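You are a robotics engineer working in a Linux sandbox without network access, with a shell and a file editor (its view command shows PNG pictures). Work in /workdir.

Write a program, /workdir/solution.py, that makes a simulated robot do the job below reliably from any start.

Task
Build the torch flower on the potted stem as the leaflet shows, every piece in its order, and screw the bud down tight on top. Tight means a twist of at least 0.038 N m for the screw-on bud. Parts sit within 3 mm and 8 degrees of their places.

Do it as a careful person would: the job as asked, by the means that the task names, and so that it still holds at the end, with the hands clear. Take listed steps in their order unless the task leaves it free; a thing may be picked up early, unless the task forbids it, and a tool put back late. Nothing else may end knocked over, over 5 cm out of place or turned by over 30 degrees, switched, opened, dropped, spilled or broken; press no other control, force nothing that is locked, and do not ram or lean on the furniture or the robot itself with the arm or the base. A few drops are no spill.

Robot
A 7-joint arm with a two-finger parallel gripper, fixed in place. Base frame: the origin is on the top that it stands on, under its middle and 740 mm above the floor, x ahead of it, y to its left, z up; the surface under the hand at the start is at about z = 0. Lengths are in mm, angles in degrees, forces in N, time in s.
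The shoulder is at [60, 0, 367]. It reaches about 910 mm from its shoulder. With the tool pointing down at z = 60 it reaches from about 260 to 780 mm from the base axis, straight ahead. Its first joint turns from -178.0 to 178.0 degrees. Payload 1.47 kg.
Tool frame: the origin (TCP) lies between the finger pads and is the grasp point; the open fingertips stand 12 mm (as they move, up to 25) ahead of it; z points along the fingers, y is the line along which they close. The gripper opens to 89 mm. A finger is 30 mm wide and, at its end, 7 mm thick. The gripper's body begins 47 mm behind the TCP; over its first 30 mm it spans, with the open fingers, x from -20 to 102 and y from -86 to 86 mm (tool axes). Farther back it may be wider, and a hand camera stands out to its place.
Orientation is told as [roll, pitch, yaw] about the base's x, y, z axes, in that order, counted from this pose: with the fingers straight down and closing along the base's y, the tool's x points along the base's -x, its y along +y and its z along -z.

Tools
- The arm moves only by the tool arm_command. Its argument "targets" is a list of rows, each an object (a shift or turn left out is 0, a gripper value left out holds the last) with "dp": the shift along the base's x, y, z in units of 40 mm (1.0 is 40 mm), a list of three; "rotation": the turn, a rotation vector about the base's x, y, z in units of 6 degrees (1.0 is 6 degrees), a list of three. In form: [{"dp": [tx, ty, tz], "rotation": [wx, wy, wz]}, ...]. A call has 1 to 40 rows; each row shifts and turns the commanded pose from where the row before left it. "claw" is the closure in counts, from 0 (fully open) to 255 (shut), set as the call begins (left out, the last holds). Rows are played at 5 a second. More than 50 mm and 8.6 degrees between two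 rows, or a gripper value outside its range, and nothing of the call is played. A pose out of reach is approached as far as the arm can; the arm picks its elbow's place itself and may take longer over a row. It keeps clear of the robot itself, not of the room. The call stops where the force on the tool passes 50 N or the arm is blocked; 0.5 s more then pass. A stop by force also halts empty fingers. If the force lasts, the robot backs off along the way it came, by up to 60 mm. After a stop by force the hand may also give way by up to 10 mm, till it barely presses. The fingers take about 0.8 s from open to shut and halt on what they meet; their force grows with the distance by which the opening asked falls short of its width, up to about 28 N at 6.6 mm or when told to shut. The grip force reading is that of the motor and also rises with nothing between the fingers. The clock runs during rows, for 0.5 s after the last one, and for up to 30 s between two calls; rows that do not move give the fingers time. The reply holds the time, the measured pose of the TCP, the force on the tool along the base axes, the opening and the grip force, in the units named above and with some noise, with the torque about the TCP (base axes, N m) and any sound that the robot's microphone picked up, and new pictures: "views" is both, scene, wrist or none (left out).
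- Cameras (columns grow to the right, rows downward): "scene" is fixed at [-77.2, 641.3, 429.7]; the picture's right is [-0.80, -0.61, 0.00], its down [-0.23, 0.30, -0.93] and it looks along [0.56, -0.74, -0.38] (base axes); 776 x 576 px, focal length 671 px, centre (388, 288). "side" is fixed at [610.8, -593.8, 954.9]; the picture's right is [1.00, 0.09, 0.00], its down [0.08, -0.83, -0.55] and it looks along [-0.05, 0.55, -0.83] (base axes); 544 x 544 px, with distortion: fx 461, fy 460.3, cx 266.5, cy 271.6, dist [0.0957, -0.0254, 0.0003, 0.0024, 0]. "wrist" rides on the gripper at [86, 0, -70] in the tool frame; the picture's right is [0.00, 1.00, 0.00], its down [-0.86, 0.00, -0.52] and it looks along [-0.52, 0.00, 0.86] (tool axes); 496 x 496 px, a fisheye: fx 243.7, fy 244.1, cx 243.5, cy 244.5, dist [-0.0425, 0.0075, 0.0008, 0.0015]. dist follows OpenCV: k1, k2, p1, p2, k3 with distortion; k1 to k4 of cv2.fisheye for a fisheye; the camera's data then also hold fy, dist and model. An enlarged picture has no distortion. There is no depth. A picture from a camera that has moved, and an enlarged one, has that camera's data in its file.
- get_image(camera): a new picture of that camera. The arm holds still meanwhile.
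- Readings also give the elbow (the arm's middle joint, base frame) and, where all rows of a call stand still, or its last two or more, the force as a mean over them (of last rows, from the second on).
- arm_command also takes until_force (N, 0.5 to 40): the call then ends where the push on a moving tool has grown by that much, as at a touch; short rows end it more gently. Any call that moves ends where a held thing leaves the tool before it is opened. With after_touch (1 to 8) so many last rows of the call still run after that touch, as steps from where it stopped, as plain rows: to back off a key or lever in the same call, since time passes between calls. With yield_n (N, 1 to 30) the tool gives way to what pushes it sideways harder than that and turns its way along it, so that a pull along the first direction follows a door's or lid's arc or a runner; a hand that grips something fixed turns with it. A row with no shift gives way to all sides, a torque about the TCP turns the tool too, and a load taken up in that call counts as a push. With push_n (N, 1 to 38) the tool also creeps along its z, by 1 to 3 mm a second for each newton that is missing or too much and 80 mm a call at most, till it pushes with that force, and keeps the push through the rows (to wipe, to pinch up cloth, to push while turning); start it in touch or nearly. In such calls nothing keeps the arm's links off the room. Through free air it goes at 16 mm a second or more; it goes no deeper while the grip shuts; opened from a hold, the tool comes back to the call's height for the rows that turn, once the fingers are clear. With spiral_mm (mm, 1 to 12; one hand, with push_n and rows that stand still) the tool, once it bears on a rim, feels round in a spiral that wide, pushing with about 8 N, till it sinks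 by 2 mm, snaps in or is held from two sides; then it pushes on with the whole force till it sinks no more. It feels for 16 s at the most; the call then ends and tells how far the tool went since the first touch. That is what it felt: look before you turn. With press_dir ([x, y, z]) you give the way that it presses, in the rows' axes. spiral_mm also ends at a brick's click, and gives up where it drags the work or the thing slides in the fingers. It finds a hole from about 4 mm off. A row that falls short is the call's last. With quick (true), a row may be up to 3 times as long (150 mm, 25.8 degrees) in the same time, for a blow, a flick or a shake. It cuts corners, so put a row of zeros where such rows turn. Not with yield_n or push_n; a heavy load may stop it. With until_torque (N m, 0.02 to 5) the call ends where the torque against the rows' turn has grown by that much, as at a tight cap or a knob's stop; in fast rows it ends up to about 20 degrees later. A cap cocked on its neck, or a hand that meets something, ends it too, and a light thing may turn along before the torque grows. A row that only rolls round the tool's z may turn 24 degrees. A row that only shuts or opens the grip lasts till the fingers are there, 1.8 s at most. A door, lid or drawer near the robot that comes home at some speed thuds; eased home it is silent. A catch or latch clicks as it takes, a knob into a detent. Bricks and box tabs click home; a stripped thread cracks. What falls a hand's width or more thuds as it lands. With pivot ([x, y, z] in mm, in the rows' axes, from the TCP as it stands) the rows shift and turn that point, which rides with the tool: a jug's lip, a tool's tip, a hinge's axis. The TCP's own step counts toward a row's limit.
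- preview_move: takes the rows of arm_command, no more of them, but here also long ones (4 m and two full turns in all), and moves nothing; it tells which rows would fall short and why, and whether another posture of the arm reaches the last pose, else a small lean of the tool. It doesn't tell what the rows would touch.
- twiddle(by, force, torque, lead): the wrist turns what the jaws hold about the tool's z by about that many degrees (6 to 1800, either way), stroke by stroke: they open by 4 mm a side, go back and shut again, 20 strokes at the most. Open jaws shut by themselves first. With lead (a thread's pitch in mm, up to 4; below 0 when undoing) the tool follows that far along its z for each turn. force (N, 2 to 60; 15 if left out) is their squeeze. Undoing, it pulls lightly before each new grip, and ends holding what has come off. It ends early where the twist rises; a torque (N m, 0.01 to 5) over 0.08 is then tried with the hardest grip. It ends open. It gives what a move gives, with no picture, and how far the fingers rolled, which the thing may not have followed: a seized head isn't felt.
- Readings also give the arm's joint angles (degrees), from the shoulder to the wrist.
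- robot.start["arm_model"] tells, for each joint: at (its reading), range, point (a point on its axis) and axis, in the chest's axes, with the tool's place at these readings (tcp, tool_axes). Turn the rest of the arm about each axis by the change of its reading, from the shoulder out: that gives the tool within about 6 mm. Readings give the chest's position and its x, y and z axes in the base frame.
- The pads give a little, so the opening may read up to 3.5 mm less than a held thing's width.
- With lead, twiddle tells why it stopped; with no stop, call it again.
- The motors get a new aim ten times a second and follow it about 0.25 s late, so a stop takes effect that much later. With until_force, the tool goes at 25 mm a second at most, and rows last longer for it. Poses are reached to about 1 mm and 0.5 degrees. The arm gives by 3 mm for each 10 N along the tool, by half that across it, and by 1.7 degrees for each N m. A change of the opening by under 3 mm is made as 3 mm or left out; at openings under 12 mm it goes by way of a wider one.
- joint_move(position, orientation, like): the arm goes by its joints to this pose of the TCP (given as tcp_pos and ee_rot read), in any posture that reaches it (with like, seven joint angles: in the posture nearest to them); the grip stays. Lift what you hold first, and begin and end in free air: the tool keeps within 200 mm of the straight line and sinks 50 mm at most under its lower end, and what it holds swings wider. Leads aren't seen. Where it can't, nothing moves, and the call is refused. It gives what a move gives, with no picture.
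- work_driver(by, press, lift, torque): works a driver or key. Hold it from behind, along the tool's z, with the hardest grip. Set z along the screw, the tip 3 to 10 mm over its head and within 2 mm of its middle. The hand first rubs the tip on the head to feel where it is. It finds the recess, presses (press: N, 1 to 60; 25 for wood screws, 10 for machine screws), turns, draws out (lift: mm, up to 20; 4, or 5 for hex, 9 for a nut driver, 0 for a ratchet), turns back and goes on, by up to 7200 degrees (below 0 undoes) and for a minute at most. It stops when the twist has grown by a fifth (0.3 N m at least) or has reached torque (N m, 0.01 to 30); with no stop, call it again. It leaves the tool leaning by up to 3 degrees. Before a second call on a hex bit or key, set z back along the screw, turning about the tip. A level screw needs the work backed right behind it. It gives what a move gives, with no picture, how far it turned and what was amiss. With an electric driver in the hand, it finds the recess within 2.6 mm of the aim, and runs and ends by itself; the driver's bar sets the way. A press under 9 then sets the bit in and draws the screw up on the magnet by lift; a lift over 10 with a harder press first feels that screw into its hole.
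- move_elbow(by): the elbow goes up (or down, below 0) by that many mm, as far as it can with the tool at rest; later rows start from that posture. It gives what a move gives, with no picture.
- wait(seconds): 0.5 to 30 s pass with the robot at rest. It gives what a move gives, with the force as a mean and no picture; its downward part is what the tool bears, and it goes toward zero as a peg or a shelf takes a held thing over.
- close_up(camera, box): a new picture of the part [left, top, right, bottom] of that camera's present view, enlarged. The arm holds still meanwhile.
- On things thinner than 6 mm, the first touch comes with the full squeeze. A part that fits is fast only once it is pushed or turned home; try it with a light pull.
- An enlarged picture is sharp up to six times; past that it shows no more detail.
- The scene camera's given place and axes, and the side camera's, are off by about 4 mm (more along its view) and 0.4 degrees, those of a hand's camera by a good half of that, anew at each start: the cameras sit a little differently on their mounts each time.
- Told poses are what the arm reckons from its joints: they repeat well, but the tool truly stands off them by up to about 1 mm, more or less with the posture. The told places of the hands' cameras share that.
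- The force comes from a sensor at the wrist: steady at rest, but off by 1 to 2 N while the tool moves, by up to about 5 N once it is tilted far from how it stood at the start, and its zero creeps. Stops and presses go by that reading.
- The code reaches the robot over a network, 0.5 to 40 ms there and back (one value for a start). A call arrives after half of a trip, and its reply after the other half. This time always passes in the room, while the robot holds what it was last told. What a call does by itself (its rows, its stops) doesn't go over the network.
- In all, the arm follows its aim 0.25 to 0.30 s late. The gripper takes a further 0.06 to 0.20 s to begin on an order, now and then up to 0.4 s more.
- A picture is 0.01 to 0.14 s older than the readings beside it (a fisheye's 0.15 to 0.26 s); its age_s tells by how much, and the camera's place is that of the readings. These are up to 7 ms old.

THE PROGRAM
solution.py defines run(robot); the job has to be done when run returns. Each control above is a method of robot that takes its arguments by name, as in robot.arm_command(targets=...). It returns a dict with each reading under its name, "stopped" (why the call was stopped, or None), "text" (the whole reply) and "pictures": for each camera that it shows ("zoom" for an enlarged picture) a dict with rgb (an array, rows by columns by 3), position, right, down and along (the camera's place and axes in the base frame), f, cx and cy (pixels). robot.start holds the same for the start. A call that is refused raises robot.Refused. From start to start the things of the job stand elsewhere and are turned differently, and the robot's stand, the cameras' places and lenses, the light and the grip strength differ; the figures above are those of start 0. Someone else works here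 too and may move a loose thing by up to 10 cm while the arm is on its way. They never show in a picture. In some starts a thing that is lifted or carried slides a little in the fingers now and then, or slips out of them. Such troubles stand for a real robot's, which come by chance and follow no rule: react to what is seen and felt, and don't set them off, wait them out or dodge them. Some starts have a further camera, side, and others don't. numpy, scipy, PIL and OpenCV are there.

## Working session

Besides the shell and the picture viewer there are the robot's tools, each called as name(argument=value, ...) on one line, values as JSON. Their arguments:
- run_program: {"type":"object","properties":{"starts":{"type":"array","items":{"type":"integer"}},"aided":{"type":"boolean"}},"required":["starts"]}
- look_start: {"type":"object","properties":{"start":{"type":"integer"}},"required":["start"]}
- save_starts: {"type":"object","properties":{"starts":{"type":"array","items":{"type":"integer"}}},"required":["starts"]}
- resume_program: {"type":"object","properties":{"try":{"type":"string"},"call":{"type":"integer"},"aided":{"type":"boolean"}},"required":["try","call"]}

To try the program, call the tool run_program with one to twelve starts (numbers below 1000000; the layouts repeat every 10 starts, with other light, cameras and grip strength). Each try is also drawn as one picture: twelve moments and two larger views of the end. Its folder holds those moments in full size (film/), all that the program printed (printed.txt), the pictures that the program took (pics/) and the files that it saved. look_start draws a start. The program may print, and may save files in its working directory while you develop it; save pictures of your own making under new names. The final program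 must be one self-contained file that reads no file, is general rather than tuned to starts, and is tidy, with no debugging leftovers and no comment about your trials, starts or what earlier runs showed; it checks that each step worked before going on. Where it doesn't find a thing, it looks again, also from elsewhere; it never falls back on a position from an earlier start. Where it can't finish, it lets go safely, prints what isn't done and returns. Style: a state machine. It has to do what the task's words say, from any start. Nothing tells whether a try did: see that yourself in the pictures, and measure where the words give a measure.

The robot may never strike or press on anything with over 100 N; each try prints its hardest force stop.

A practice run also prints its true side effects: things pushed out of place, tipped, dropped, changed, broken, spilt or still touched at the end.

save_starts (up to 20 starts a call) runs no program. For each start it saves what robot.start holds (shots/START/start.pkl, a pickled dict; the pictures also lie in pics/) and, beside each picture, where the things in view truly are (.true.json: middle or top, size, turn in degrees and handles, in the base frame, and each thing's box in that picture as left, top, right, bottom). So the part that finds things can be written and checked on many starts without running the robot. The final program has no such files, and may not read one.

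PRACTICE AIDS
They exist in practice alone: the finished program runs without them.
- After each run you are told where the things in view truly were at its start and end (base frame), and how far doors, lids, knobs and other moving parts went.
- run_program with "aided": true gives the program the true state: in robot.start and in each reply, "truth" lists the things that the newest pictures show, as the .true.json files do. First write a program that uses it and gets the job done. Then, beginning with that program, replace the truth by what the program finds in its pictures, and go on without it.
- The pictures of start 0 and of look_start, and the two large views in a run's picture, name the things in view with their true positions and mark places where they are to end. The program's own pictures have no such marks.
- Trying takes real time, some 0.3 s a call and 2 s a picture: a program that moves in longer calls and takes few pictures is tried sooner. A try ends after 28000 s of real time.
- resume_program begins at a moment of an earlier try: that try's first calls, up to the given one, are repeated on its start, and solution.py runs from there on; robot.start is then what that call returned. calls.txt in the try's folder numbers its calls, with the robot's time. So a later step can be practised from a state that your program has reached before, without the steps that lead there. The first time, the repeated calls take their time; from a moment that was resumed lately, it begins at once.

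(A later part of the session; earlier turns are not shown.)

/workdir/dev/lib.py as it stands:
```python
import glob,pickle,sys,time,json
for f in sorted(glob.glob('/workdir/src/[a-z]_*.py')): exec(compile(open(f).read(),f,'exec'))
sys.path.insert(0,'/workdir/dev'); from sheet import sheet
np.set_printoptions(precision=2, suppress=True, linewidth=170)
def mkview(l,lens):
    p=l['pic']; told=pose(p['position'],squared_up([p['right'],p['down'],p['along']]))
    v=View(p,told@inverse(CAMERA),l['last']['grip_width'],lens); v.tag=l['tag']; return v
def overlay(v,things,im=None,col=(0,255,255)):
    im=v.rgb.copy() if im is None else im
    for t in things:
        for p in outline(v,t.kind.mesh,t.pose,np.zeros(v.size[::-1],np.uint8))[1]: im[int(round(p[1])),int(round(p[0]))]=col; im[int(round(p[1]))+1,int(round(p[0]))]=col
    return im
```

```bash
cd /workdir && wc -l src/*.py dev/dbg.py dev/lib.py && cat src/a_geometry.py src/b_shapes.py
```

```text
  110 src/a_geometry.py
  189 src/b_shapes.py
  135 src/c_hand.py
  531 src/d_vision.py
  235 src/e_plan.py
  156 src/f_robot.py
  422 src/g_job.py
   81 dev/dbg.py
   12 dev/lib.py
 1871 total
import dataclasses
import enum
import functools
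import itertools
import math

import cv2
import numpy as np
from scipy.interpolate import CubicSpline
from scipy.linalg import block_diag
from scipy.spatial.transform import Rotation

# ---------------------------------------------------------------------------------------------
# Geometry.  A pose is a 4 x 4 matrix; most helpers also take stacks of them.
# ---------------------------------------------------------------------------------------------

EX, EY, UP = np.eye(3)
FINGERS_DOWN = np.diag([-1.0, 1.0, -1.0])


def norm(v):
    return np.linalg.norm(v, axis=-1)


def unit(v):
    v = np.asarray(v, float)
    return v / (norm(v)[..., None] + 1e-12)


def rotation(vector):
    """Rotation matrices for rotation vectors in radians."""
    vector = np.asarray(vector, float)
    return Rotation.from_rotvec(vector.reshape(-1, 3)).as_matrix().reshape(vector.shape + (3,))


def rotation_vector(matrix):
    return Rotation.from_matrix(matrix.reshape(-1, 3, 3)).as_rotvec().reshape(matrix.shape[:-1])


def pose(position=(0, 0, 0), axes=np.eye(3)):
    position, axes = np.asarray(position, float), np.asarray(axes, float)
    out = np.zeros(np.broadcast_shapes(position.shape[:-1], axes.shape[:-2]) + (4, 4))
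    out[..., :3, :3], out[..., :3, 3], out[..., 3, 3] = axes, position, 1.0
    return out


def turn(axis, degrees):
    return pose(axes=rotation(np.radians(degrees)[..., None] * np.asarray(axis, float)))


def inverse(p):
    axes = np.swapaxes(p[..., :3, :3], -1, -2)
    return pose(-(axes @ p[..., :3, 3:])[..., 0], axes)


def carry(p, points):
    """Points (n x 3) moved by a pose, or by each of a stack of poses."""
    return points @ np.swapaxes(p[..., :3, :3], -1, -2) + p[..., None, :3, 3]


def shifted(p, by):
    return pose(by) @ p


def raised(p, by):
    return shifted(p, np.asarray(by, float)[..., None] * UP)


def placed(p, position):
    return pose(position, p[..., :3, :3])


def angle_between(p, q):
    trace = np.sum(p[..., :3, :3] * q[..., :3, :3], axis=(-1, -2))
    return np.degrees(np.arccos(np.clip((trace - 1) / 2, -1, 1)))


def distance(p, q):
    return norm(p[..., :3, 3] - q[..., :3, 3])


def tilt(p):
    """Angle between a pose's z and the vertical."""
    return np.degrees(np.arccos(np.clip(p[..., 2, 2], -1, 1)))


def heading(p):
    """Turn of a nearly upright pose about the vertical."""
    return np.degrees(np.arctan2(p[..., 1, 0] - p[..., 0, 1], p[..., 0, 0] + p[..., 1, 1]))


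def wrap(degrees, period=360.0):
    return (degrees + period / 2) % period - period / 2


def between(p, q, shares):
    """Poses on the straight way from p to q."""
    shares = np.asarray(shares, float)[..., None]
    spin = rotation(shares * rotation_vector(q[:3, :3] @ p[:3, :3].T))
    return pose(p[:3, 3] + shares * (q[:3, 3] - p[:3, 3]), spin @ p[:3, :3])


def squared_up(columns):
    u, _, vt = np.linalg.svd(np.array(columns, float).T)
    return u @ vt


def lattice(*axes):
    return np.stack(np.meshgrid(*axes, indexing="ij"), -1).reshape(-1, len(axes)).astype(float)


# ---------------------------------------------------------------------------------------------
# The kit.  A part's frame has its origin under the hub, z along the bore, x through a petal.
# ---------------------------------------------------------------------------------------------

BORE = 3.6
SOIL, STEM_TOP, POT_RADIUS = 42.0, 237.0, 46.0
BOARD_TOP, BOARD_SIZES = 18.0, ((244, 280), (270, 300))


class Mesh:
    """A surface made of tubes: grids of points whose rings are closed."""

    def __init__(self, tubes):
        quads, edges, neighbours = [], [], []
        vertex_count = quad_count = 0
        for tube in tubes:
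            rings, around = tube.shape[:2]
            v = np.arange(rings * around).reshape(rings, around) + vertex_count
            q = np.arange((rings - 1) * around).reshape(rings - 1, around) + quad_count
            w = np.roll(v, -1, 1)
            quads.append(np.dstack([v[:-1], w[:-1], w[1:], v[1:]]).reshape(-1, 4))
            for edge, beside in (((w[:-1], w[1:]), 1), ((v[1:], w[1:]), 0)):
                edges.append(np.dstack(edge).reshape(-1, 2))
                neighbours.append(np.dstack([q, np.roll(q, -1, beside)]).reshape(-1, 2))
            vertex_count += v.size
            quad_count += q.size
        self.vertices = np.concatenate([tube.reshape(-1, 3) for tube in tubes])
        self.quads, self.edges, self.neighbours = map(np.concatenate, (quads, edges, neighbours))

    def surface(self, spacing):
        """Points that cover the surface evenly."""
        found = []
        for a, b, c, d in self.vertices[self.quads]:
            s, t = (np.linspace(0, 1, int(max(norm(e), norm(f)) * 1.5 / spacing) + 2)
                    for e, f in ((b - a, c - d), (d - a, c - b)))
            s, t = s[:, None, None], t[:, None]
            found.append(((a + s * (b - a)) * (1 - t) + (d + s * (c - d)) * t).reshape(-1, 3))
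        found = np.concatenate(found)
        return found[np.unique(np.round(found / spacing), axis=0, return_index=True)[1]]


def spline(knots, count):
    return CubicSpline(np.linspace(0, 1, len(knots)), knots)(np.linspace(0, 1, count))


def revolved(profile, sides=24):
    radius, z = np.array(profile, float).T[..., None]
    angle = np.linspace(0, 2 * np.pi, sides, endpoint=False)
    return np.dstack([radius * np.cos(angle), radius * np.sin(angle), z + 0 * angle])


def hub(radius, height, sides=24):
    return revolved([(BORE, 0), (radius, 0), (radius, height), (BORE, height), (BORE, 0)], sides)


def petals(count, radii, heights, half_widths, bend, curl):
    """A ring of thin petals; bend wraps them round the axis and curl lifts their edges."""
    r, z, w = spline(np.c_[radii, heights, half_widths + [0]], 11).T[..., None]
    y = w * np.array([-1, -0.5, 0, 0.5, 1, 0.5, 0, -0.5])
    lift = curl * y * y / 100 + np.minimum(w, 1) * 0.15 * np.array([0, 1, 1, 1, 0, -1, -1, -1])
    arc = bend * y / r
    slope = unit(np.gradient(np.c_[r, z], axis=0))
    petal = np.dstack([r - y * np.sin(arc / 2) * np.sinc(arc / 2 / np.pi) - lift * slope[:, 1:],
                       y * np.sinc(arc / np.pi), z + lift * slope[:, :1]])
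    return [petal @ turn(UP, 360 * k / count)[:3, :3].T for k in range(count)]


def ribbons(knots, count):
    """A band that stands on edge along a curve, and its mirror image."""
    line = spline(knots, count)
    side = unit(np.gradient(line, axis=0))[:, ::-1] * [0.15, -0.15]
    band = np.stack([np.c_[line + s * side, np.full(count, z)]
                     for s, z in ((1, 2.2), (1, 9.8), (-1, 9.8), (-1, 2.2))], 1)
    ends = band.mean(1, keepdims=True).repeat(4, 1)
    band = np.concatenate([ends[:1], band, ends[-1:]])
    return [band, band * [-1, 1, 1]]


class Kind:
    """One sort of part.

    colour, tint: its colour family and its usual log chroma.
    rise:         what it adds to the height of the stack.
    folds:        how often it repeats in a turn (0: it is round).
    grips:        where the pads may bear: (half width, lowest z, highest z, headings of the hand).
    two_way:      it is the same after half a turn about its y.
    """

    def __init__(self, name, tubes, colour, tint=None, rise=0, folds=0, grips=(), two_way=False):
        self.name, self.colour, self.tint, self.rise = name, colour, tint, rise
        self.folds, self.grips, self.two_way = folds, grips, two_way
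        self.mesh = Mesh(tubes)
        self.radius = norm(self.mesh.vertices[:, :2]).max()
        self.height = self.mesh.vertices[:, 2].max()
        self.middle = self.height / 2 * UP
        self.extent = norm(self.mesh.vertices - self.middle).max()
        self.cell = self.extent / 14
        self.points = self.mesh.surface(min(2.0, 0.7 * self.cell))


ALL_ROUND = np.arange(0, 360, 15)

MOSS = Kind("moss disc", [hub(27, 9, 40)], "green", (-0.21, -1.45), 9, 0,
            [(27, 0, 9, ALL_ROUND)], two_way=True)
BOW = Kind("ribbon bow",
           [hub(7, 12), *ribbons([(3.1, -5.2), (11.4, -13.1), (15.9, -24.9)], 6),
            *ribbons([(6.5, 2.4), (14.9, 9.9), (22, 11.9), (30.4, 8), (32.9, 2), (31, -4.6),
                      (24.8, -6), (15.3, -3.6), (6, -1.1)], 17)],
           "yellow", (0.28, -1.8), 12, 1,
           [(33.2, 2.2, 9.8, np.array([90, 270])), (12, 2.2, 9.8, np.array([0, 180]))], two_way=True)
LEAVES = Kind("leaf pair",
              [hub(8, 14), *petals(2, [6.9, 20.3, 32.9, 46.1, 59.3, 72.3],
                                   [3.5, 7.9, 12, 15.7, 15.5, 12.8],
                                   [1.9, 12.2, 14.8, 13.8, 9.2], 0, -0.2)],
              "green", (-0.51, -2.3), 14, 2, [(8, 0, 14, ALL_ROUND)])
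SLEEVE = Kind("stem sleeve", [hub(6.85, 16)], "green", (-0.63, -1.9), 16, 0,
              [(6.85, 0, 16, ALL_ROUND)], two_way=True)
CALYX = Kind("calyx",
             [hub(8, 12), *petals(5, [7, 10.3, 14.2, 17.7, 20.6, 24.4],
                                  [1.7, 3.7, 5.8, 7.5, 7.8, 7.4],
                                  [1.1, 4.5, 5.9, 5.5, 3.9], 0.3, 0.8)],
             "green", (-0.64, -2.2), 12, 5, [(8, 0, 12, ALL_ROUND)])
LARGE_WHORL = Kind("large whorl",
                   [hub(8, 15), *petals(7, [7, 19, 29, 40.3, 50.7, 60.2],
                                        [2, 4, 6.2, 6.3, 4.9, 1.6],
                                        [3, 9.5, 12.5, 13.2, 10], 0.3, 1.2)],
                   "pink", (2.45, 2.1), 15, 7, [(8, 0, 15, ALL_ROUND)])
MEDIUM_WHORL = Kind("medium whorl",
                    [hub(8, 15), *petals(7, [7, 16, 25.4, 34.8, 43.5, 52.2],
                                         [2, 4.9, 7.2, 9.8, 12.1, 11.2],
                                         [3, 8, 11.5, 12.2, 9.6], 0.2, 0.6)],
                    "pink", (2.87, 2.4), 15, 7, [(8, 0, 15, ALL_ROUND)])
SMALL_WHORL = Kind("small whorl",
                   [hub(8, 15), *petals(6, [7, 15.8, 24.5, 32.2, 37.8, 43.2],
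                                        [2.1, 3.4, 7.6, 13.3, 19.1, 22.1],
                                        [3.1, 8.3, 11.5, 12.1, 9.5], 0.4, 1.6)],
                   "pink", (2.52, 1.14), 15, 6, [(8, 0, 15, ALL_ROUND)])
WIDE_CUP = Kind("wide petal cup",
                [hub(8, 15), *petals(6, [7, 16.2, 22.8, 25.5, 27, 29.5],
                                     [2.3, 5.5, 12.3, 18.3, 25.6, 33.1],
                                     [4, 11, 14, 14.1, 10.4], 0.8, 0.1)],
                "pink", (1.73, 0.78), 15, 6, [(27.5, 21, 33, np.arange(0, 360, 60))])
MEDIUM_CUP = Kind("medium petal cup",
                  [hub(8, 15), *petals(6, [7, 13.9, 19.2, 21.7, 22.9, 25.3],
                                       [2.3, 5.2, 11.8, 18.5, 26.1, 34.1],
                                       [4, 9.3, 12.8, 12.2, 8.8], 0.9, -0.2)],
                  "pink", (0.65, 0.12), 15, 6, [(23.5, 21, 34, np.arange(0, 360, 60))])
NARROW_CUP = Kind("narrow petal cup",
                  [hub(8, 15), *petals(5, [7, 12.8, 16.5, 18.1, 18.9, 20.8],
                                       [2.1, 5.3, 12.2, 18.9, 26.1, 34.1],
                                       [5, 10.1, 12.5, 12.3, 8.7], 1, -0.3)],
                  "beige", (0.17, -0.24), 15, 5, [(21, 21, 34, np.arange(18, 360, 36))])
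BUD = Kind("screw-on bud",
           [revolved([(0, 8), (3, 8), (3, 0), (7.5, 0), *zip(
               spline([7.5, 12.3, 12.9, 13, 11.3, 6.8, 0], 13), np.linspace(11.7, 56.8, 13))])],
           "pink", (1.0, 0.33), 0, 0, [(13.2, 20, 38, ALL_ROUND)])

POT = Kind("pot", [revolved([(0, 0), (36.6, 0), (41.9, 31.9), (POT_RADIUS, 31.9), (POT_RADIUS, 41),
                             (44.1, SOIL), (0, SOIL)], 40)], "clay")


def stem_above(low):
    shaft = [(3, z) for z in np.linspace(low, STEM_TOP - 2.1, 12)]
    return Kind("stem", [revolved([(0, low), *shaft, (1.8, STEM_TOP), (0, STEM_TOP)])], "stem")


STEM = stem_above(SOIL)

# The leaflet: the pieces from the soil up, each with its turn about the stem from the bow's.
LEAFLET = [(MOSS, 0), (BOW, 0), (LEAVES, 0), (SLEEVE, 0), (LEAVES, 90), (SLEEVE, 0), (CALYX, 0),
           (LARGE_WHORL, 28.6), (MEDIUM_WHORL, 3), (SMALL_WHORL, 55.5), (WIDE_CUP, 23.5),
           (MEDIUM_CUP, 47), (NARROW_CUP, 26), (BUD, 0)]


class Thing:
    """A part and where it is."""

    def __init__(self, kind, where):
        self.kind, self.pose = kind, where

    @property
    def middle(self):
        return carry(self.pose, self.kind.middle[None])[0]

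    @property
    def points(self):
        return carry(self.pose, self.kind.points)
```

```bash
cd /workdir && cat src/c_hand.py src/d_vision.py
```

```text
# ---------------------------------------------------------------------------------------------
# The hand and the arm.
# ---------------------------------------------------------------------------------------------

WIDEST = 88.9
CAMERA = pose((85.65, 0, -70.2), np.array([[0, 1, 0], [-0.85564, 0, -0.51757],
                                           [-0.51757, 0, 0.85564]]).T)
BODY_BOXES = np.array([
    [(-21, -52, -75), (29, 52, -47)], [(-30, -52, -110), (34, 52, -75)],
    [(-38, -52, -150), (38, 52, -110)], [(-57, -18, -121), (-30, 18, -79)],
    [(-42, -58, -175), (42, 58, -150)], [(-44, -44, -200), (44, 44, -175)],
    [(74, -20, -97), (97, 20, -70)], [(86, -20, -90), (103, 20, -64)],
    [(95, -20, -95), (109, 20, -72)], [(34, -12, -125), (58, 12, -103)],
    [(58, -12, -112), (80, 12, -90)]], float)


def tip_reach(opening):
    """How far the fingertips stand ahead of the TCP."""
    return math.sqrt(55 ** 2 - (opening / 2 - 9) ** 2) - 29.9


def finger_boxes(opening, closing_to=None):
    """The room that the fingers take, on their way to a smaller opening if one is given."""
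    closing_to = opening if closing_to is None else closing_to
    inner, outer, tip = closing_to / 2, opening / 2, max(tip_reach(opening), tip_reach(closing_to))
    one = np.array([[(-15, inner, tip - 45), (15, outer + 7, tip)],
                    [(-10, inner, tip - 45), (10, outer + 13, tip - 10)],
                    [(-18, inner + 2, tip - 58), (18, outer + 28, tip - 38)],
                    [(-18, inner + 2, tip - 85), (18, outer + 44, tip - 55)]])
    return np.concatenate([one, np.sort(one * [1, -1, 1], axis=1)])


def hand_boxes(opening, closing_to=None):
    return np.concatenate([finger_boxes(opening, closing_to), BODY_BOXES])


def box_skin(boxes, spacings):
    """Points on the faces of boxes."""
    found = []
    for (low, high), spacing in zip(boxes, spacings):
        points = lattice(*(np.linspace(a, b, int((b - a) / spacing) + 2) for a, b in zip(low, high)))
        found.append(points[(np.isclose(points, low) | np.isclose(points, high)).any(1)])
    return np.concatenate(found)


def hand_skin(opening, closing_to=None):
    """Points on the hand, with a margin round all but the fingers' ends."""
    margins = np.array([0, 1, 3, 4] * 2 + [5] * len(BODY_BOXES))[:, None, None] * [[-1], [1]]
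    return box_skin(hand_boxes(opening, closing_to) + margins,
                    [6, 9, 14, 18] * 2 + [20] * len(BODY_BOXES))


def box_gap(points, boxes):
    """Distance of points from the nearest box, negative inside."""
    gap = np.inf
    for low, high in boxes:
        beyond = np.maximum(low - points, points - high)
        gap = np.minimum(gap, norm(np.maximum(beyond, 0)) + np.minimum(beyond.max(-1), 0))
    return gap


def tool_axes(back, lean):
    """The tool with its camera away from the heading 'back', leaning the body towards it."""
    return turn(UP, back) @ turn(EY, lean) @ pose(axes=FINGERS_DOWN)


class Arm:
    """Kinematics for stacks of joint vectors (radians)."""

    def __init__(self, start):
        model, chest = start["arm_model"], np.array(start["chest position"])
        self.zero, self.limits = np.radians(model["at"]), np.radians(model["range"])
        self.points, self.axes = np.array(model["point"]) + chest, unit(model["axis"])
        self.tool = pose(np.array(model["tcp"]) + chest, squared_up(model["tool_axes"]))
        self.shoulder = self.points[1]

    def forward(self, joints):
        """The tool's pose, and a point on each joint's axis with that axis."""
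        spins = rotation((joints - self.zero)[..., None] * self.axes)
        links = pose(self.points - (spins @ self.points[..., None])[..., 0], spins)
        chain, points, axes = np.eye(4), [], []
        for i in range(7):
            chain = chain @ links[..., i, :, :]
            points.append(chain[..., :3, :3] @ self.points[i] + chain[..., :3, 3])
            axes.append(chain[..., :3, :3] @ self.axes[i])
        return chain @ self.tool, np.stack(points, -2), np.stack(axes, -2)

    def solve(self, targets, joints, rounds=40):
        """Joints near the given ones, elbow up, for each target; and which of them reach it."""
        joints = np.array(np.broadcast_to(joints, targets.shape[:-2] + (7,)))
        for n in range(rounds + 1):
            tool, points, axes = self.forward(joints)
            error = np.concatenate([(targets[..., :3, 3] - tool[..., :3, 3]) / 300, rotation_vector(
                targets[..., :3, :3] @ np.swapaxes(tool[..., :3, :3], -1, -2))], -1)
            if n == rounds:
                return joints, norm(error) < 0.003
            levers = np.cross(axes, tool[..., None, :3, 3] - points) / 300
            columns = np.concatenate([levers, axes], -1)
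            rows = np.swapaxes(columns, -1, -2)
            drift = -joints * [0, 0, 0.3, 0, 0, 0, 0] * (n < rounds - 8)
            left = error[..., None] - rows @ drift[..., None]
            step = drift + (columns @ np.linalg.solve(rows @ columns + 1e-3 * np.eye(6), left))[..., 0]
            step /= np.maximum(1, 2 * np.abs(step).max(-1, keepdims=True))
            joints = np.clip(joints + step, self.limits[:, 0] + 0.05, self.limits[:, 1] - 0.05)

    def postures(self, targets):
        """The plainest posture for each target, and its strain (infinite: out of reach)."""
        wrist = targets[..., :3, 3] - 247 * targets[..., :3, 2] - self.shoulder
        swing = np.arctan2(wrist[..., 1], wrist[..., 0])
        roll = np.radians(wrap(np.degrees(swing) - heading(targets @ pose(axes=FINGERS_DOWN)) - 180))
        seeds = np.tile([0, 0.2, 0, 1.9, 0, 1.0, 0], (4,) + swing.shape + (1,))
        seeds[..., 0], seeds[..., 6] = swing, np.clip(roll, -2.6, 2.6)
        seeds[1, ..., 5] = -0.5
        seeds[2:, ..., 4] = np.reshape([1.2, -1.2], (2,) + (1,) * swing.ndim)
        joints, reached = self.solve(np.broadcast_to(targets, (4,) + targets.shape), seeds)
        strain = np.where(reached, self.strain(joints), np.inf)
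        best = strain.argmin(0)
        return np.take_along_axis(joints, best[None, ..., None], 0)[0], strain.min(0)

    def strain(self, joints):
        """Grows near the joints' stops, with a swung elbow and with a stretched or folded arm."""
        spare = np.minimum(joints - self.limits[:, 0], self.limits[:, 1] - joints)
        return (np.sum(np.maximum(0, 1 - spare / 0.35), -1) * 2 + 2 * np.abs(joints[..., 2])
                + 0.3 * np.abs(joints[..., 4]) + 4 * np.maximum(0, 0.6 - joints[..., 3])
                + 4 * np.maximum(0, joints[..., 3] - 2.7))

    def links(self, joints):
        """Centres of the balls that hold the forearm and the wrist."""
        tool, points, _ = self.forward(joints)
        elbow, wrist, last = points[..., 3, :], points[..., 5, :], tool[..., :3, 3]
        balls = [elbow + share * (wrist - elbow) for share in np.linspace(0, 1, 7)]
        balls += [last - depth * tool[..., :3, 2] for depth in (205, 245)]
        return np.stack(balls + [(wrist + balls[-1]) / 2, (wrist + balls[-2]) / 2], -2)


# ---------------------------------------------------------------------------------------------
# Seeing.  Parts are found by colour, then their meshes are drawn onto the pictures' edges.
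# ---------------------------------------------------------------------------------------------

WOOD = np.array([0.18, -0.35])
PART_COLOURS = ("green", "yellow", "pink", "beige")


def above(value, level, softness):
    return np.clip((value - level) / softness + 0.5, 0, 1)


def colour_map(a, b, colour):
    """How well the log chroma a (red to green) and b (blue to green) suit a colour family."""
    off_wood = b + 1.95 * a
    if colour == "green":
        return above(-a, -0.02, 0.15) * above(-off_wood, 0.5, 0.3) * above(-b, 0.1, 0.2)
    if colour == "yellow":
        return above(a, 0.02, 0.1) * above(-off_wood, 0.42, 0.3)
    if colour == "pink":
        return above(off_wood, 0.65, 0.3) * above(b, -0.25, 0.2)
    if colour == "beige":
        return (above(off_wood, 0.05, 0.06) * above(-off_wood, -0.5, 0.2) * above(a, 0.085, 0.04)
                * above(a + b, -0.115, 0.08) * above(-a, -0.33, 0.08))
    if colour == "clay":
        return above(a, 0.45, 0.2) * above(-b, 0.25, 0.2) * above(off_wood, 0.3, 0.2)
    if colour == "pot":
        soil = above(-abs(a + 0.02), -0.11, 0.06) * above(-abs(b + 0.06), -0.15, 0.08)
        return np.maximum(colour_map(a, b, "clay"), soil)
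    if colour == "stem":
        return np.maximum(colour_map(a, b, "green"), above(b, -0.2, 0.15) * above(-a, -0.2, 0.1))
    if colour == "blue":
        return above(b - a, 0.15, 0.1) * above(b, 0, 0.1)
    return above(a, 0.07, 0.04) * above(-b, 0.21, 0.06) * above(-abs(off_wood), -0.35, 0.1)


def sample(image, pixels):
    pixels = pixels.astype(np.float32)
    return cv2.remap(image, pixels[..., 0], pixels[..., 1], cv2.INTER_LINEAR)


def disc(radius):
    return cv2.getStructuringElement(cv2.MORPH_ELLIPSE, (2 * int(radius) + 1,) * 2)


class Lens:
    """What is learnt about the hand camera: its true seat and its colour cast."""

    def __init__(self):
        self.seat, self.cast, self.calibrated = np.eye(4), np.zeros(2), False

    def learn_cast(self, views):
        wood = np.concatenate([view.chroma()[view.colour("wood") * view.unhidden() > 0.5]
                               for view in views])
        if len(wood):
            self.cast = self.cast + np.median(wood, 0) - WOOD


class View:
    """A picture of the hand camera, with the tool's pose and opening when it was taken."""

    def __init__(self, picture, tool, opening, lens):
        self.rgb, self.tool, self.opening, self.lens = picture["rgb"], tool, opening, lens
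        self.size = np.array(self.rgb.shape[1::-1])
        self.focal = np.array([picture["f"], picture.get("fy", picture["f"])])
        self.centre = np.array([picture["cx"], picture["cy"]]) - 0.5
        fisheye = picture.get("model") == "fisheye"
        self.fisheye = np.r_[picture["dist"][::-1], 1] if fisheye else None
        self.smooth = cv2.GaussianBlur(self.rgb.astype(np.float32), (0, 0), 0.8)
        self.maps = {}

    @property
    def pose(self):
        return self.tool @ CAMERA @ self.lens.seat

    @property
    def eye(self):
        return self.pose[:3, 3]

    def project(self, points):
        where = self.pose
        p = (points - where[:3, 3]) @ where[:3, :3]
        if self.fisheye is None:
            return p[..., :2] / np.maximum(p[..., 2:], 1) * self.focal + self.centre
        off_axis = norm(p[..., :2]) + 1e-9
        angle = np.arctan2(off_axis, p[..., 2])
        scale = angle * np.polyval(self.fisheye, angle ** 2) / off_axis
        return p[..., :2] * scale[..., None] * self.focal + self.centre

    def rays(self, pixels):
        p = (pixels - self.centre) / self.focal
        depth = np.ones(p.shape[:-1])
        if self.fisheye is not None:
            angle = off_axis = norm(p) + 1e-9
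            for _ in range(6):
                angle = off_axis / np.polyval(self.fisheye, angle ** 2)
            depth = off_axis / np.tan(angle)
        return unit(np.concatenate([p, depth[..., None]], -1)) @ self.pose[:3, :3].T

    def on_level(self, pixels, z):
        rays = self.rays(pixels)
        return self.eye + rays * (z - self.eye[2]) / np.minimum(rays[..., 2:], -0.05)

    def pixel_size(self, point):
        across = unit(np.cross(point - self.eye, self.pose[:3, 0]))
        return 1 / (norm(self.project(point + across) - self.project(point)) + 1e-9)

    def chroma(self):
        log = np.log(self.smooth + 4)
        return log[..., ::2] - log[..., 1:2] - self.lens.cast.astype(np.float32)

    def colour(self, colour):
        if self.maps.get(colour, (None,))[0] is not self.lens.cast:
            chroma = self.chroma()
            lit = above(self.smooth.max(-1), 30 if colour == "beige" else 7, 6)
            self.maps[colour] = self.lens.cast, colour_map(*np.moveaxis(chroma, -1, 0), colour) * lit
        return self.maps[colour][1]

    def behind_hand(self, points):
        return behind_hand(carry(inverse(self.tool), points), self.opening,
                           (CAMERA @ self.lens.seat)[:3, 3])

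    def unhidden(self):
        """The pixels that show the room and not the hand."""
        if "room" not in self.maps:
            rays = self.rays(lattice(*(np.arange(2, n, 4) for n in self.size)))
            shown = ~self.behind_hand(self.eye + 300 * rays) & (rays @ self.pose[:3, 2] > 0.5)
            shown = cv2.erode(shown.reshape(self.size[0] // 4, -1).T.astype(np.uint8), disc(1))
            self.maps["room"] = cv2.resize(shown, tuple(self.size)).astype(np.float32)
        return self.maps["room"]

    def shows(self, point):
        return sample(self.unhidden(), self.project(point)[None, None])[0, 0] > 0.5

    def silhouette(self, mesh, where):
        """The mesh's pixels, the places of its vertices and which of its quads face one way."""
        pixels = self.project(carry(where, mesh.vertices))
        corners = pixels[mesh.quads]
        one, other = corners[:, 2] - corners[:, 0], corners[:, 3] - corners[:, 1]
        facing = one[:, 0] * other[:, 1] > one[:, 1] * other[:, 0]
        mask = np.zeros(self.size[::-1], np.uint8)
        near = (corners.max(1) > 0).all(1) & (corners.min(1) < self.size).all(1)
        for quad in np.round(np.clip(corners[facing & near], -2000, 2000) * 16).astype(np.int32):
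            cv2.fillConvexPoly(mask, quad, 1, cv2.LINE_8, 4)
        return mask, pixels, facing

    def covered_by(self, things):
        mask = np.zeros(self.size[::-1], np.uint8)
        for thing in things:
            key = (thing.kind.name, thing.pose.tobytes())
            if key not in self.maps:
                self.maps[key] = np.flatnonzero(self.silhouette(thing.kind.mesh, thing.pose)[0])
            mask.flat[self.maps[key]] = 1
        return cv2.dilate(mask, disc(3))


def behind_hand(points, opening, eye=CAMERA[:3, 3]):
    """Which points, given in the tool's frame, the hand hides from its camera."""
    way = points - eye + 1e-9
    hidden = np.zeros(points.shape[:-1], bool)
    for low, high in np.concatenate([finger_boxes(opening), BODY_BOXES[:2]]):
        a, b = (low - 0.7 - eye) / way, (high + 0.7 - eye) / way
        enter, leave = np.minimum(a, b).max(-1), np.maximum(a, b).min(-1)
        hidden |= (enter < leave) & (enter > 0) & (enter < 1)
    return hidden


def outline(view, mesh, where, blocked):
    """Visible points of a mesh's outline, with their pixels and outward normals."""
    mask, pixels, facing = view.silhouette(mesh, where)
    turning = np.flatnonzero(facing[mesh.neighbours[:, 0]] != facing[mesh.neighbours[:, 1]])
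    runs = np.diff(pixels[mesh.edges[turning]], axis=1)[:, 0]
    lengths = np.minimum(norm(runs), 2000) + 1e-9
    ends = np.cumsum(lengths)
    marks = np.arange(1, lengths.sum(), np.clip(math.sqrt(mask.sum()) / 25, 2, 6))
    i = np.searchsorted(ends, marks)
    back = ((ends[i] - marks) / lengths[i])[:, None]
< truncated lines 314-387 >
...rows, middle = np.concatenate(found), self.middle
            columns = np.c_[np.cross(rows[:, :3] - middle, rows[:, 3:6]) @ axes, rows[:, 3:6] @ axes,
                            block_diag(*(edges[:, 3:6] for edges in found))]
            known = np.r_[rotation_vector(self.pose[:3, :3] @ guess[:3, :3].T) @ axes,
                          (middle - start) @ axes, shifts.ravel()]
            step = robust_step(columns, rows, reach, known, spread)
            self.pose = (pose(middle + axes @ step[3:6], rotation(axes @ step[:3]))
                         @ shifted(self.pose, -middle))
            shifts += step[6:].reshape(-1, 3)
            close = np.abs(rows[:, 6] - columns @ step) < 0.4 + 0.7 * rows[:, 8]
            self.match = np.mean(close * np.minimum(rows[:, 7] / 0.15, 1))


def calibrate(lens, pot, sightings):
    """Finds the camera's true seat, and the pot, from pictures of the stem and the pot."""
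    total = np.zeros(8)
    spread = np.r_[[math.radians(0.3)] * 3, [2.5] * 3, 10, 10]
    for reach in (7, 5, 4, 3, 2, 1, 0.6, 0.5):
        rows, columns = [], []
        for kind, view in sightings:
            found = edge_planes(view, kind, pot, reach, view.covered_by(()))
            ways, axes = found[:, 3:6], view.pose[:3, :3]
            rows.append(found)
            columns.append(np.c_[-np.cross(found[:, :3] - view.eye, ways) @ axes,
                                 -ways @ axes, ways[:, :2]])
        rows, columns = np.concatenate(rows), np.concatenate(columns)
        step = robust_step(columns, rows, reach, total, spread)
        total += step
        lens.seat, pot = pose(total[3:6], rotation(total[:3])), shifted(pot, (*step[6:], 0))
    lens.calibrated = True
    return pot


def blobs(view, colour, others=()):
    """Patches of a colour on the wood: (middle, radius, area, log chroma of their pixels)."""
    room = view.unhidden() * (1 - view.covered_by(others))
    colour_share = view.colour(colour) * room
    if colour == "beige":
        colour_share = cv2.blur(colour_share, (7, 7))
    mask = (colour_share > 0.5).astype(np.uint8)
    count, labels, stats, _ = cv2.connectedComponentsWithStats(cv2.dilate(mask, disc(2)))
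    chroma, found = view.chroma(), []
    for label in range(1, count):
        x, y, width, height, area = stats[label]
        if area < 30:
            continue
        window = np.s_[max(y - 8, 0):y + height + 8, max(x - 8, 0):x + width + 8]
        own = (labels[window] == label).astype(np.uint8)
        ring = (cv2.dilate(own, disc(6)) - cv2.dilate(own, disc(2))) * room[window]
        if np.sum(ring * view.colour("wood")[window]) <= 0.4 * ring.sum():
            continue
        rows, columns = np.nonzero(own & mask[window])
        points = view.on_level(np.c_[columns + window[1].start, rows + window[0].start], 22)
        middle = (points.min(0) + points.max(0)) / 2
        area = len(points) * view.pixel_size(middle) ** 2
        if 40 < area < 30000 and (colour != "beige" or area > 300):
            found.append((middle, norm(points - middle).max(), area, chroma[window][rows, columns]))
    return found


def worth_enlarging(view, known, around):
    """Balls (middle, radius) that hold the patches which may be parts or the pot."""
    sizes = {"green": (0, 200), "yellow": (0, 70), "pink": (0, 250), "beige": (11, 45), "pot": (35, 90)}
    patches = [(*middle, colour != "beige") for colour, (least, most) in sizes.items()
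               for middle, radius, _, _ in blobs(view, colour, known if colour != "pot" else ())
               if least < radius < most and norm((middle - view.eye)[:2]) < 520
               and (around is None or norm((middle - around)[:2]) < 220)]
    patches, tiles = np.array(patches).reshape(-1, 4), []
    while len(patches) and len(tiles) < 6:
        together = norm(patches[:, None, :3] - patches[:, :3]) < 100
        group = together[(together @ (0.4 + patches[:, 3])).argmax()]
        middle = (patches[group, :3].min(0) + patches[group, :3].max(0)) / 2
        tiles.append((middle, norm(patches[group, :3] - middle).max() + 70))
        patches = patches[~group]
    return tiles


def orientations(kind):
    """Turns that cover every way in which a part may lie."""
    count = np.arange(300)
    lean, towards = np.degrees(np.arccos(1 - count / 149.6)), count * 137.508
    keep = lean < (95 if kind.two_way else 181)
    tips = turn(np.c_[np.cos(np.radians(towards)), np.sin(np.radians(towards)), 0 * lean], lean)
    yaws = np.arange(0, 360 / kind.folds - 1, 12 if kind.folds < 3 else 15) if kind.folds else [0]
    return (tips[keep, None] @ turn(UP, yaws)).reshape(-1, 4, 4) @ pose(-kind.middle)


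def guesses(kind, views, middle, radius, others):
    """The poses around a place whose silhouettes best cover the part's colour in all views."""
    side, cell = 32, kind.cell
    across = np.arange(-radius, radius, max(cell, 2.0))
    places = lattice(middle[0] + across, middle[1] + across, np.arange(5, 48, max(cell, 2.0)))
    half = int((1.42 * radius + 30) / cell) + side // 2 + 2
    frames, votes = [], 0
    for view in views:
        away = unit(middle - view.eye)
        frame = pose(view.eye, squared_up([view.pose[:3, 0] - away * (away @ view.pose[:3, 0]),
                                           np.cross(away, view.pose[:3, 0]), away]))
        depth = norm(middle - view.eye)
        steps = (np.arange(4 * half) + 0.5 - 2 * half) * cell / 2
        pixels = view.project(carry(frame, lattice(steps, steps, [depth]))).reshape(4 * half, -1, 2)
        valid = view.unhidden() * (1 - view.covered_by(others))
        evidence = cv2.resize(sample((2 * view.colour(kind.colour) - 1) * valid, pixels),
                              (2 * half, 2 * half), interpolation=cv2.INTER_AREA)
        local = carry(inverse(frame), places)
        spots = np.round(local[:, :2] / local[:, 2:] * depth / cell).astype(int) + half
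        spots = np.clip(spots, side // 2, 2 * half - side // 2 - 1)
        votes = votes + cv2.dilate(evidence, disc(2))[spots[:, 0], spots[:, 1]]
        frames.append((frame, depth, evidence, spots))
    likely = np.flatnonzero(votes > max(0.75 * np.max(votes), 0.9))
    if not len(likely):
        return []
    turns = orientations(kind)
    likely = likely[::1 + len(likely) * len(turns) // 12_000_000]
    points = kind.points[::1 + len(kind.points) // 900]
    scores = 0
    for frame, depth, evidence, spots in frames:
        local = carry(inverse(frame) @ pose(middle) @ turns, points).astype(np.float32)
        cells = np.clip(local[..., :2] / local[..., 2:] * (depth / cell) + side / 2, 0, side - 1)
        shapes = np.zeros((len(turns), side, side), np.float32)
        shapes[(np.arange(len(turns))[:, None], *cells.astype(int).transpose(2, 0, 1))] = 1
        shapes = shapes.reshape(-1, side)
        grown = cv2.dilate(shapes, np.ones((3, 3)))
        shapes = (shapes + cv2.erode(grown, np.ones((3, 3)))) / 2
        corners, which = np.unique(spots[likely] - side // 2, axis=0, return_inverse=True)
        windows = np.lib.stride_tricks.sliding_window_view(evidence, (side, side))
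        windows = windows[corners[:, 0], corners[:, 1]].reshape(len(corners), -1)
        score = shapes.reshape(len(turns), -1) @ (windows + 0.25 * np.abs(windows)).T
        score -= 0.6 * (grown - shapes).reshape(len(turns), -1) @ np.maximum(windows, 0).T
        scores = scores + score[:, which.ravel()]
    lowest = carry(turns, points)[..., 2].min(1)[:, None] + places[likely, 2]
    scores[(lowest < -5 - cell) | (lowest > BOARD_TOP + 10 + cell)] = -np.inf
    poses = pose(places[likely[scores.argmax(1)]]) @ turns
    scores, chosen = scores.max(1), []
    for i in np.argsort(-scores)[:300]:
        if len(chosen) < 5 and scores[i] > max(0, 0.7 * scores.max()):
            if all(misfit(kind, poses[i], other)[1] > 22 for other in chosen):
                chosen.append(poses[i])
    return chosen


def spins(kind):
    """The turns about the bore that leave a part looking the same."""
    count = kind.folds or 36
    return turn(UP, np.arange(count) * 360 / count)


def flips(kind):
    over = pose(kind.middle) @ turn(EY, 180) @ pose(-kind.middle)
    return np.array([np.eye(4), over][:1 + kind.two_way])


def misfit(kind, p, q):
    """How far (mm, degrees) two poses of a part are from looking the same."""
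    moves = inverse(p) @ q @ (spins(kind)[:, None] @ flips(kind)).reshape(-1, 4, 4)
    angles = angle_between(moves, np.eye(4)) if kind.folds else tilt(moves)
    return norm(carry(moves[0], kind.middle[None])[0] - kind.middle), angles.min()


def find_part(kind, views, others, around=None):
    """The best fit of a part among the coloured patches that other things don't explain."""
    patches = [(norm(patch[0] - view.eye), view, *patch) for view in views
               for patch in blobs(view, kind.colour, others)]
    tried, best = [], None
    for _, view, middle, radius, area, chroma in sorted(patches, key=lambda patch: patch[0]):
        own_area = area * np.mean(norm(chroma - kind.tint) < 0.25 + 0.15 * norm(kind.tint))
        if own_area < 0.1 * kind.extent ** 2 or not 0.4 * kind.extent < radius < 220:
            continue
        if around is not None and norm(middle[:2] - around[:2]) > 160 + radius:
            continue
        if any(norm(middle - place) < 0.5 * size + 12 for place, size in tried):
            continue
        showing = sorted((v for v in views if v.shows(middle)), key=lambda v: v.pixel_size(middle))
        spaced = []
        for candidate in [view] + showing:
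            if all(norm(candidate.eye - taken.eye) > 25 for taken in spaced):
                spaced.append(candidate)
        if len(spaced) < 2:
            continue
        tried.append((middle, radius))
        roam = max(radius - 0.6 * kind.extent, 0) + 22
        for guess in guesses(kind, spaced[:3], middle, roam, others):
            fit = Fit(kind, guess, spaced[:4], 1.5 + 0.8 * kind.cell, others=others)
            resting = -5 < fit.points[:, 2].min() < BOARD_TOP + 14
            if resting and fit.match > (best.match if best else 0.55):
                best = fit
            if best and best.match > 0.9:
                return best
    return best


class Ground:
    """Pictures laid out on level planes, for the things that are found from above."""

    CELL, START, COUNT = 4.0, -1000.0, 520

    def __init__(self, views):
        self.views = views
        self.steps = self.START + self.CELL * np.arange(self.COUNT)

    def layers(self, z, picture_of):
        """For each view, one of its maps laid on the level z, and how well it sees each cell."""
        points = lattice(self.steps, self.steps, [z]).reshape(self.COUNT, self.COUNT, 3)
        for view in self.views:
            pixels = view.project(points)
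            seen = sample(view.unhidden(), pixels) * (view.eye[2] / norm(points - view.eye)) ** 3
            yield sample(picture_of(view), pixels), seen.astype(np.float32)

    def mean(self, z, picture_of):
        total = weight = 0
        for layer, seen in self.layers(z, picture_of):
            total, weight = total + layer * seen, weight + seen
        return total / (weight + 0.02)

    def place(self, scores):
        return self.steps[list(np.unravel_index(scores.argmax(), scores.shape))]

    def pots(self):
        """The likeliest places of the pot: a disc of its colours with wood around it."""
        radii = np.hypot(*np.mgrid[-18:19, -18:19]) * self.CELL
        inside, outside = (radii < POT_RADIUS) & (radii > 20), (radii > 56) & (radii < 72)
        kernel = inside / inside.sum() - 2 * outside / outside.sum()
        scores = cv2.filter2D(self.mean(SOIL, lambda view: view.colour("pot")), -1, kernel)
        for _ in range(4):
            best = np.unravel_index(scores.argmax(), scores.shape)
            yield pose((*self.place(scores), 0))
            cv2.circle(scores, best[::-1], 12, -1, -1)

    def boards(self):
        """The boards, as (pose, half sizes): rectangles of wood that is lighter than around it."""
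        def shade(view):
            wood = cv2.erode(view.colour("wood"), disc(1))
            return np.dstack([np.log(view.smooth[..., 1] + 4), wood])

        slopes, weight = 0, 0.05
        for layer, seen in self.layers(BOARD_TOP, shade):
            seen = cv2.erode(seen * layer[..., 1], disc(1))
            slope = np.dstack(np.gradient(layer[..., 0]))
            slope *= (0.15 / np.maximum(norm(slope), 0.15) * seen)[..., None]
            slopes, weight = slopes + slope, weight + seen
        slopes = (slopes / weight[..., None]).astype(np.float32)
        found = []
        for _ in BOARD_SIZES:
            options = [self.rectangle(slopes, yaw) for yaw in np.arange(0, 90, 3.0)]
            yaw = max(options, key=lambda option: option[0])[3]
            options = [self.rectangle(slopes, yaw + more) for more in np.arange(-2, 2.1, 0.5)]
            score, where, halves, _ = max(options, key=lambda option: option[0])
            if score > 0.02:
                found.append((where, halves))
                local = carry(inverse(where), lattice(self.steps, self.steps, [0]))[:, :2]
                slopes[(np.abs(local) < halves + 10).all(1).reshape(slopes.shape[:2])] = 0
        return found

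    def rectangle(self, slopes, yaw):
        frame, size = turn(UP, yaw), (self.COUNT, self.COUNT)
        cells = (carry(frame, lattice(self.steps, self.steps, [0]))[:, 1::-1] - self.START) / self.CELL
        turned = sample(slopes, cells.reshape(size + (2,))) @ frame[:2, :2].astype(np.float32)
        options = []
        for sides in (*BOARD_SIZES, *(sides[::-1] for sides in BOARD_SIZES)):
            nx, ny = (round(side / self.CELL) for side in sides)
            along_y, along_x = cv2.blur(turned[..., 0], (ny, 1)), cv2.blur(turned[..., 1], (1, nx))
            edges = [np.roll(along_y, nx // 2, 0), -np.roll(along_y, nx // 2 - nx, 0),
                     np.roll(along_x, ny // 2, 1), -np.roll(along_x, ny // 2 - ny, 1)]
            scores = (sum(np.sqrt(np.maximum(edge, 0)) for edge in edges) / 4) ** 2
            middle = self.place(scores) + np.array([nx % 2, ny % 2]) * self.CELL / 2
            options.append((scores.max(), frame @ pose((*middle, 0)), np.array(sides) / 2, yaw))
        return max(options, key=lambda option: option[0])

    def furniture(self):
        """Heights of what is neither wood nor a part: cloths are low, the rest counts as wall."""
        def seen_as(*colours):
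            best = 0
            for layer, seen in self.layers(0, lambda view: sum(map(view.colour, colours))):
                best = np.maximum(best, cv2.blur(layer, (3, 3)) * (seen > 0.08))
            return (best > 0.6).astype(np.uint8)

        taken = cv2.morphologyEx(1 - seen_as("wood"), cv2.MORPH_OPEN, disc(9))
        cloth = cv2.morphologyEx(seen_as("yellow", "blue"), cv2.MORPH_OPEN, disc(5))
        return np.where(cv2.dilate(cloth, disc(4)), 85.0 * cv2.dilate(taken, disc(4)), 1000.0 * taken)
```

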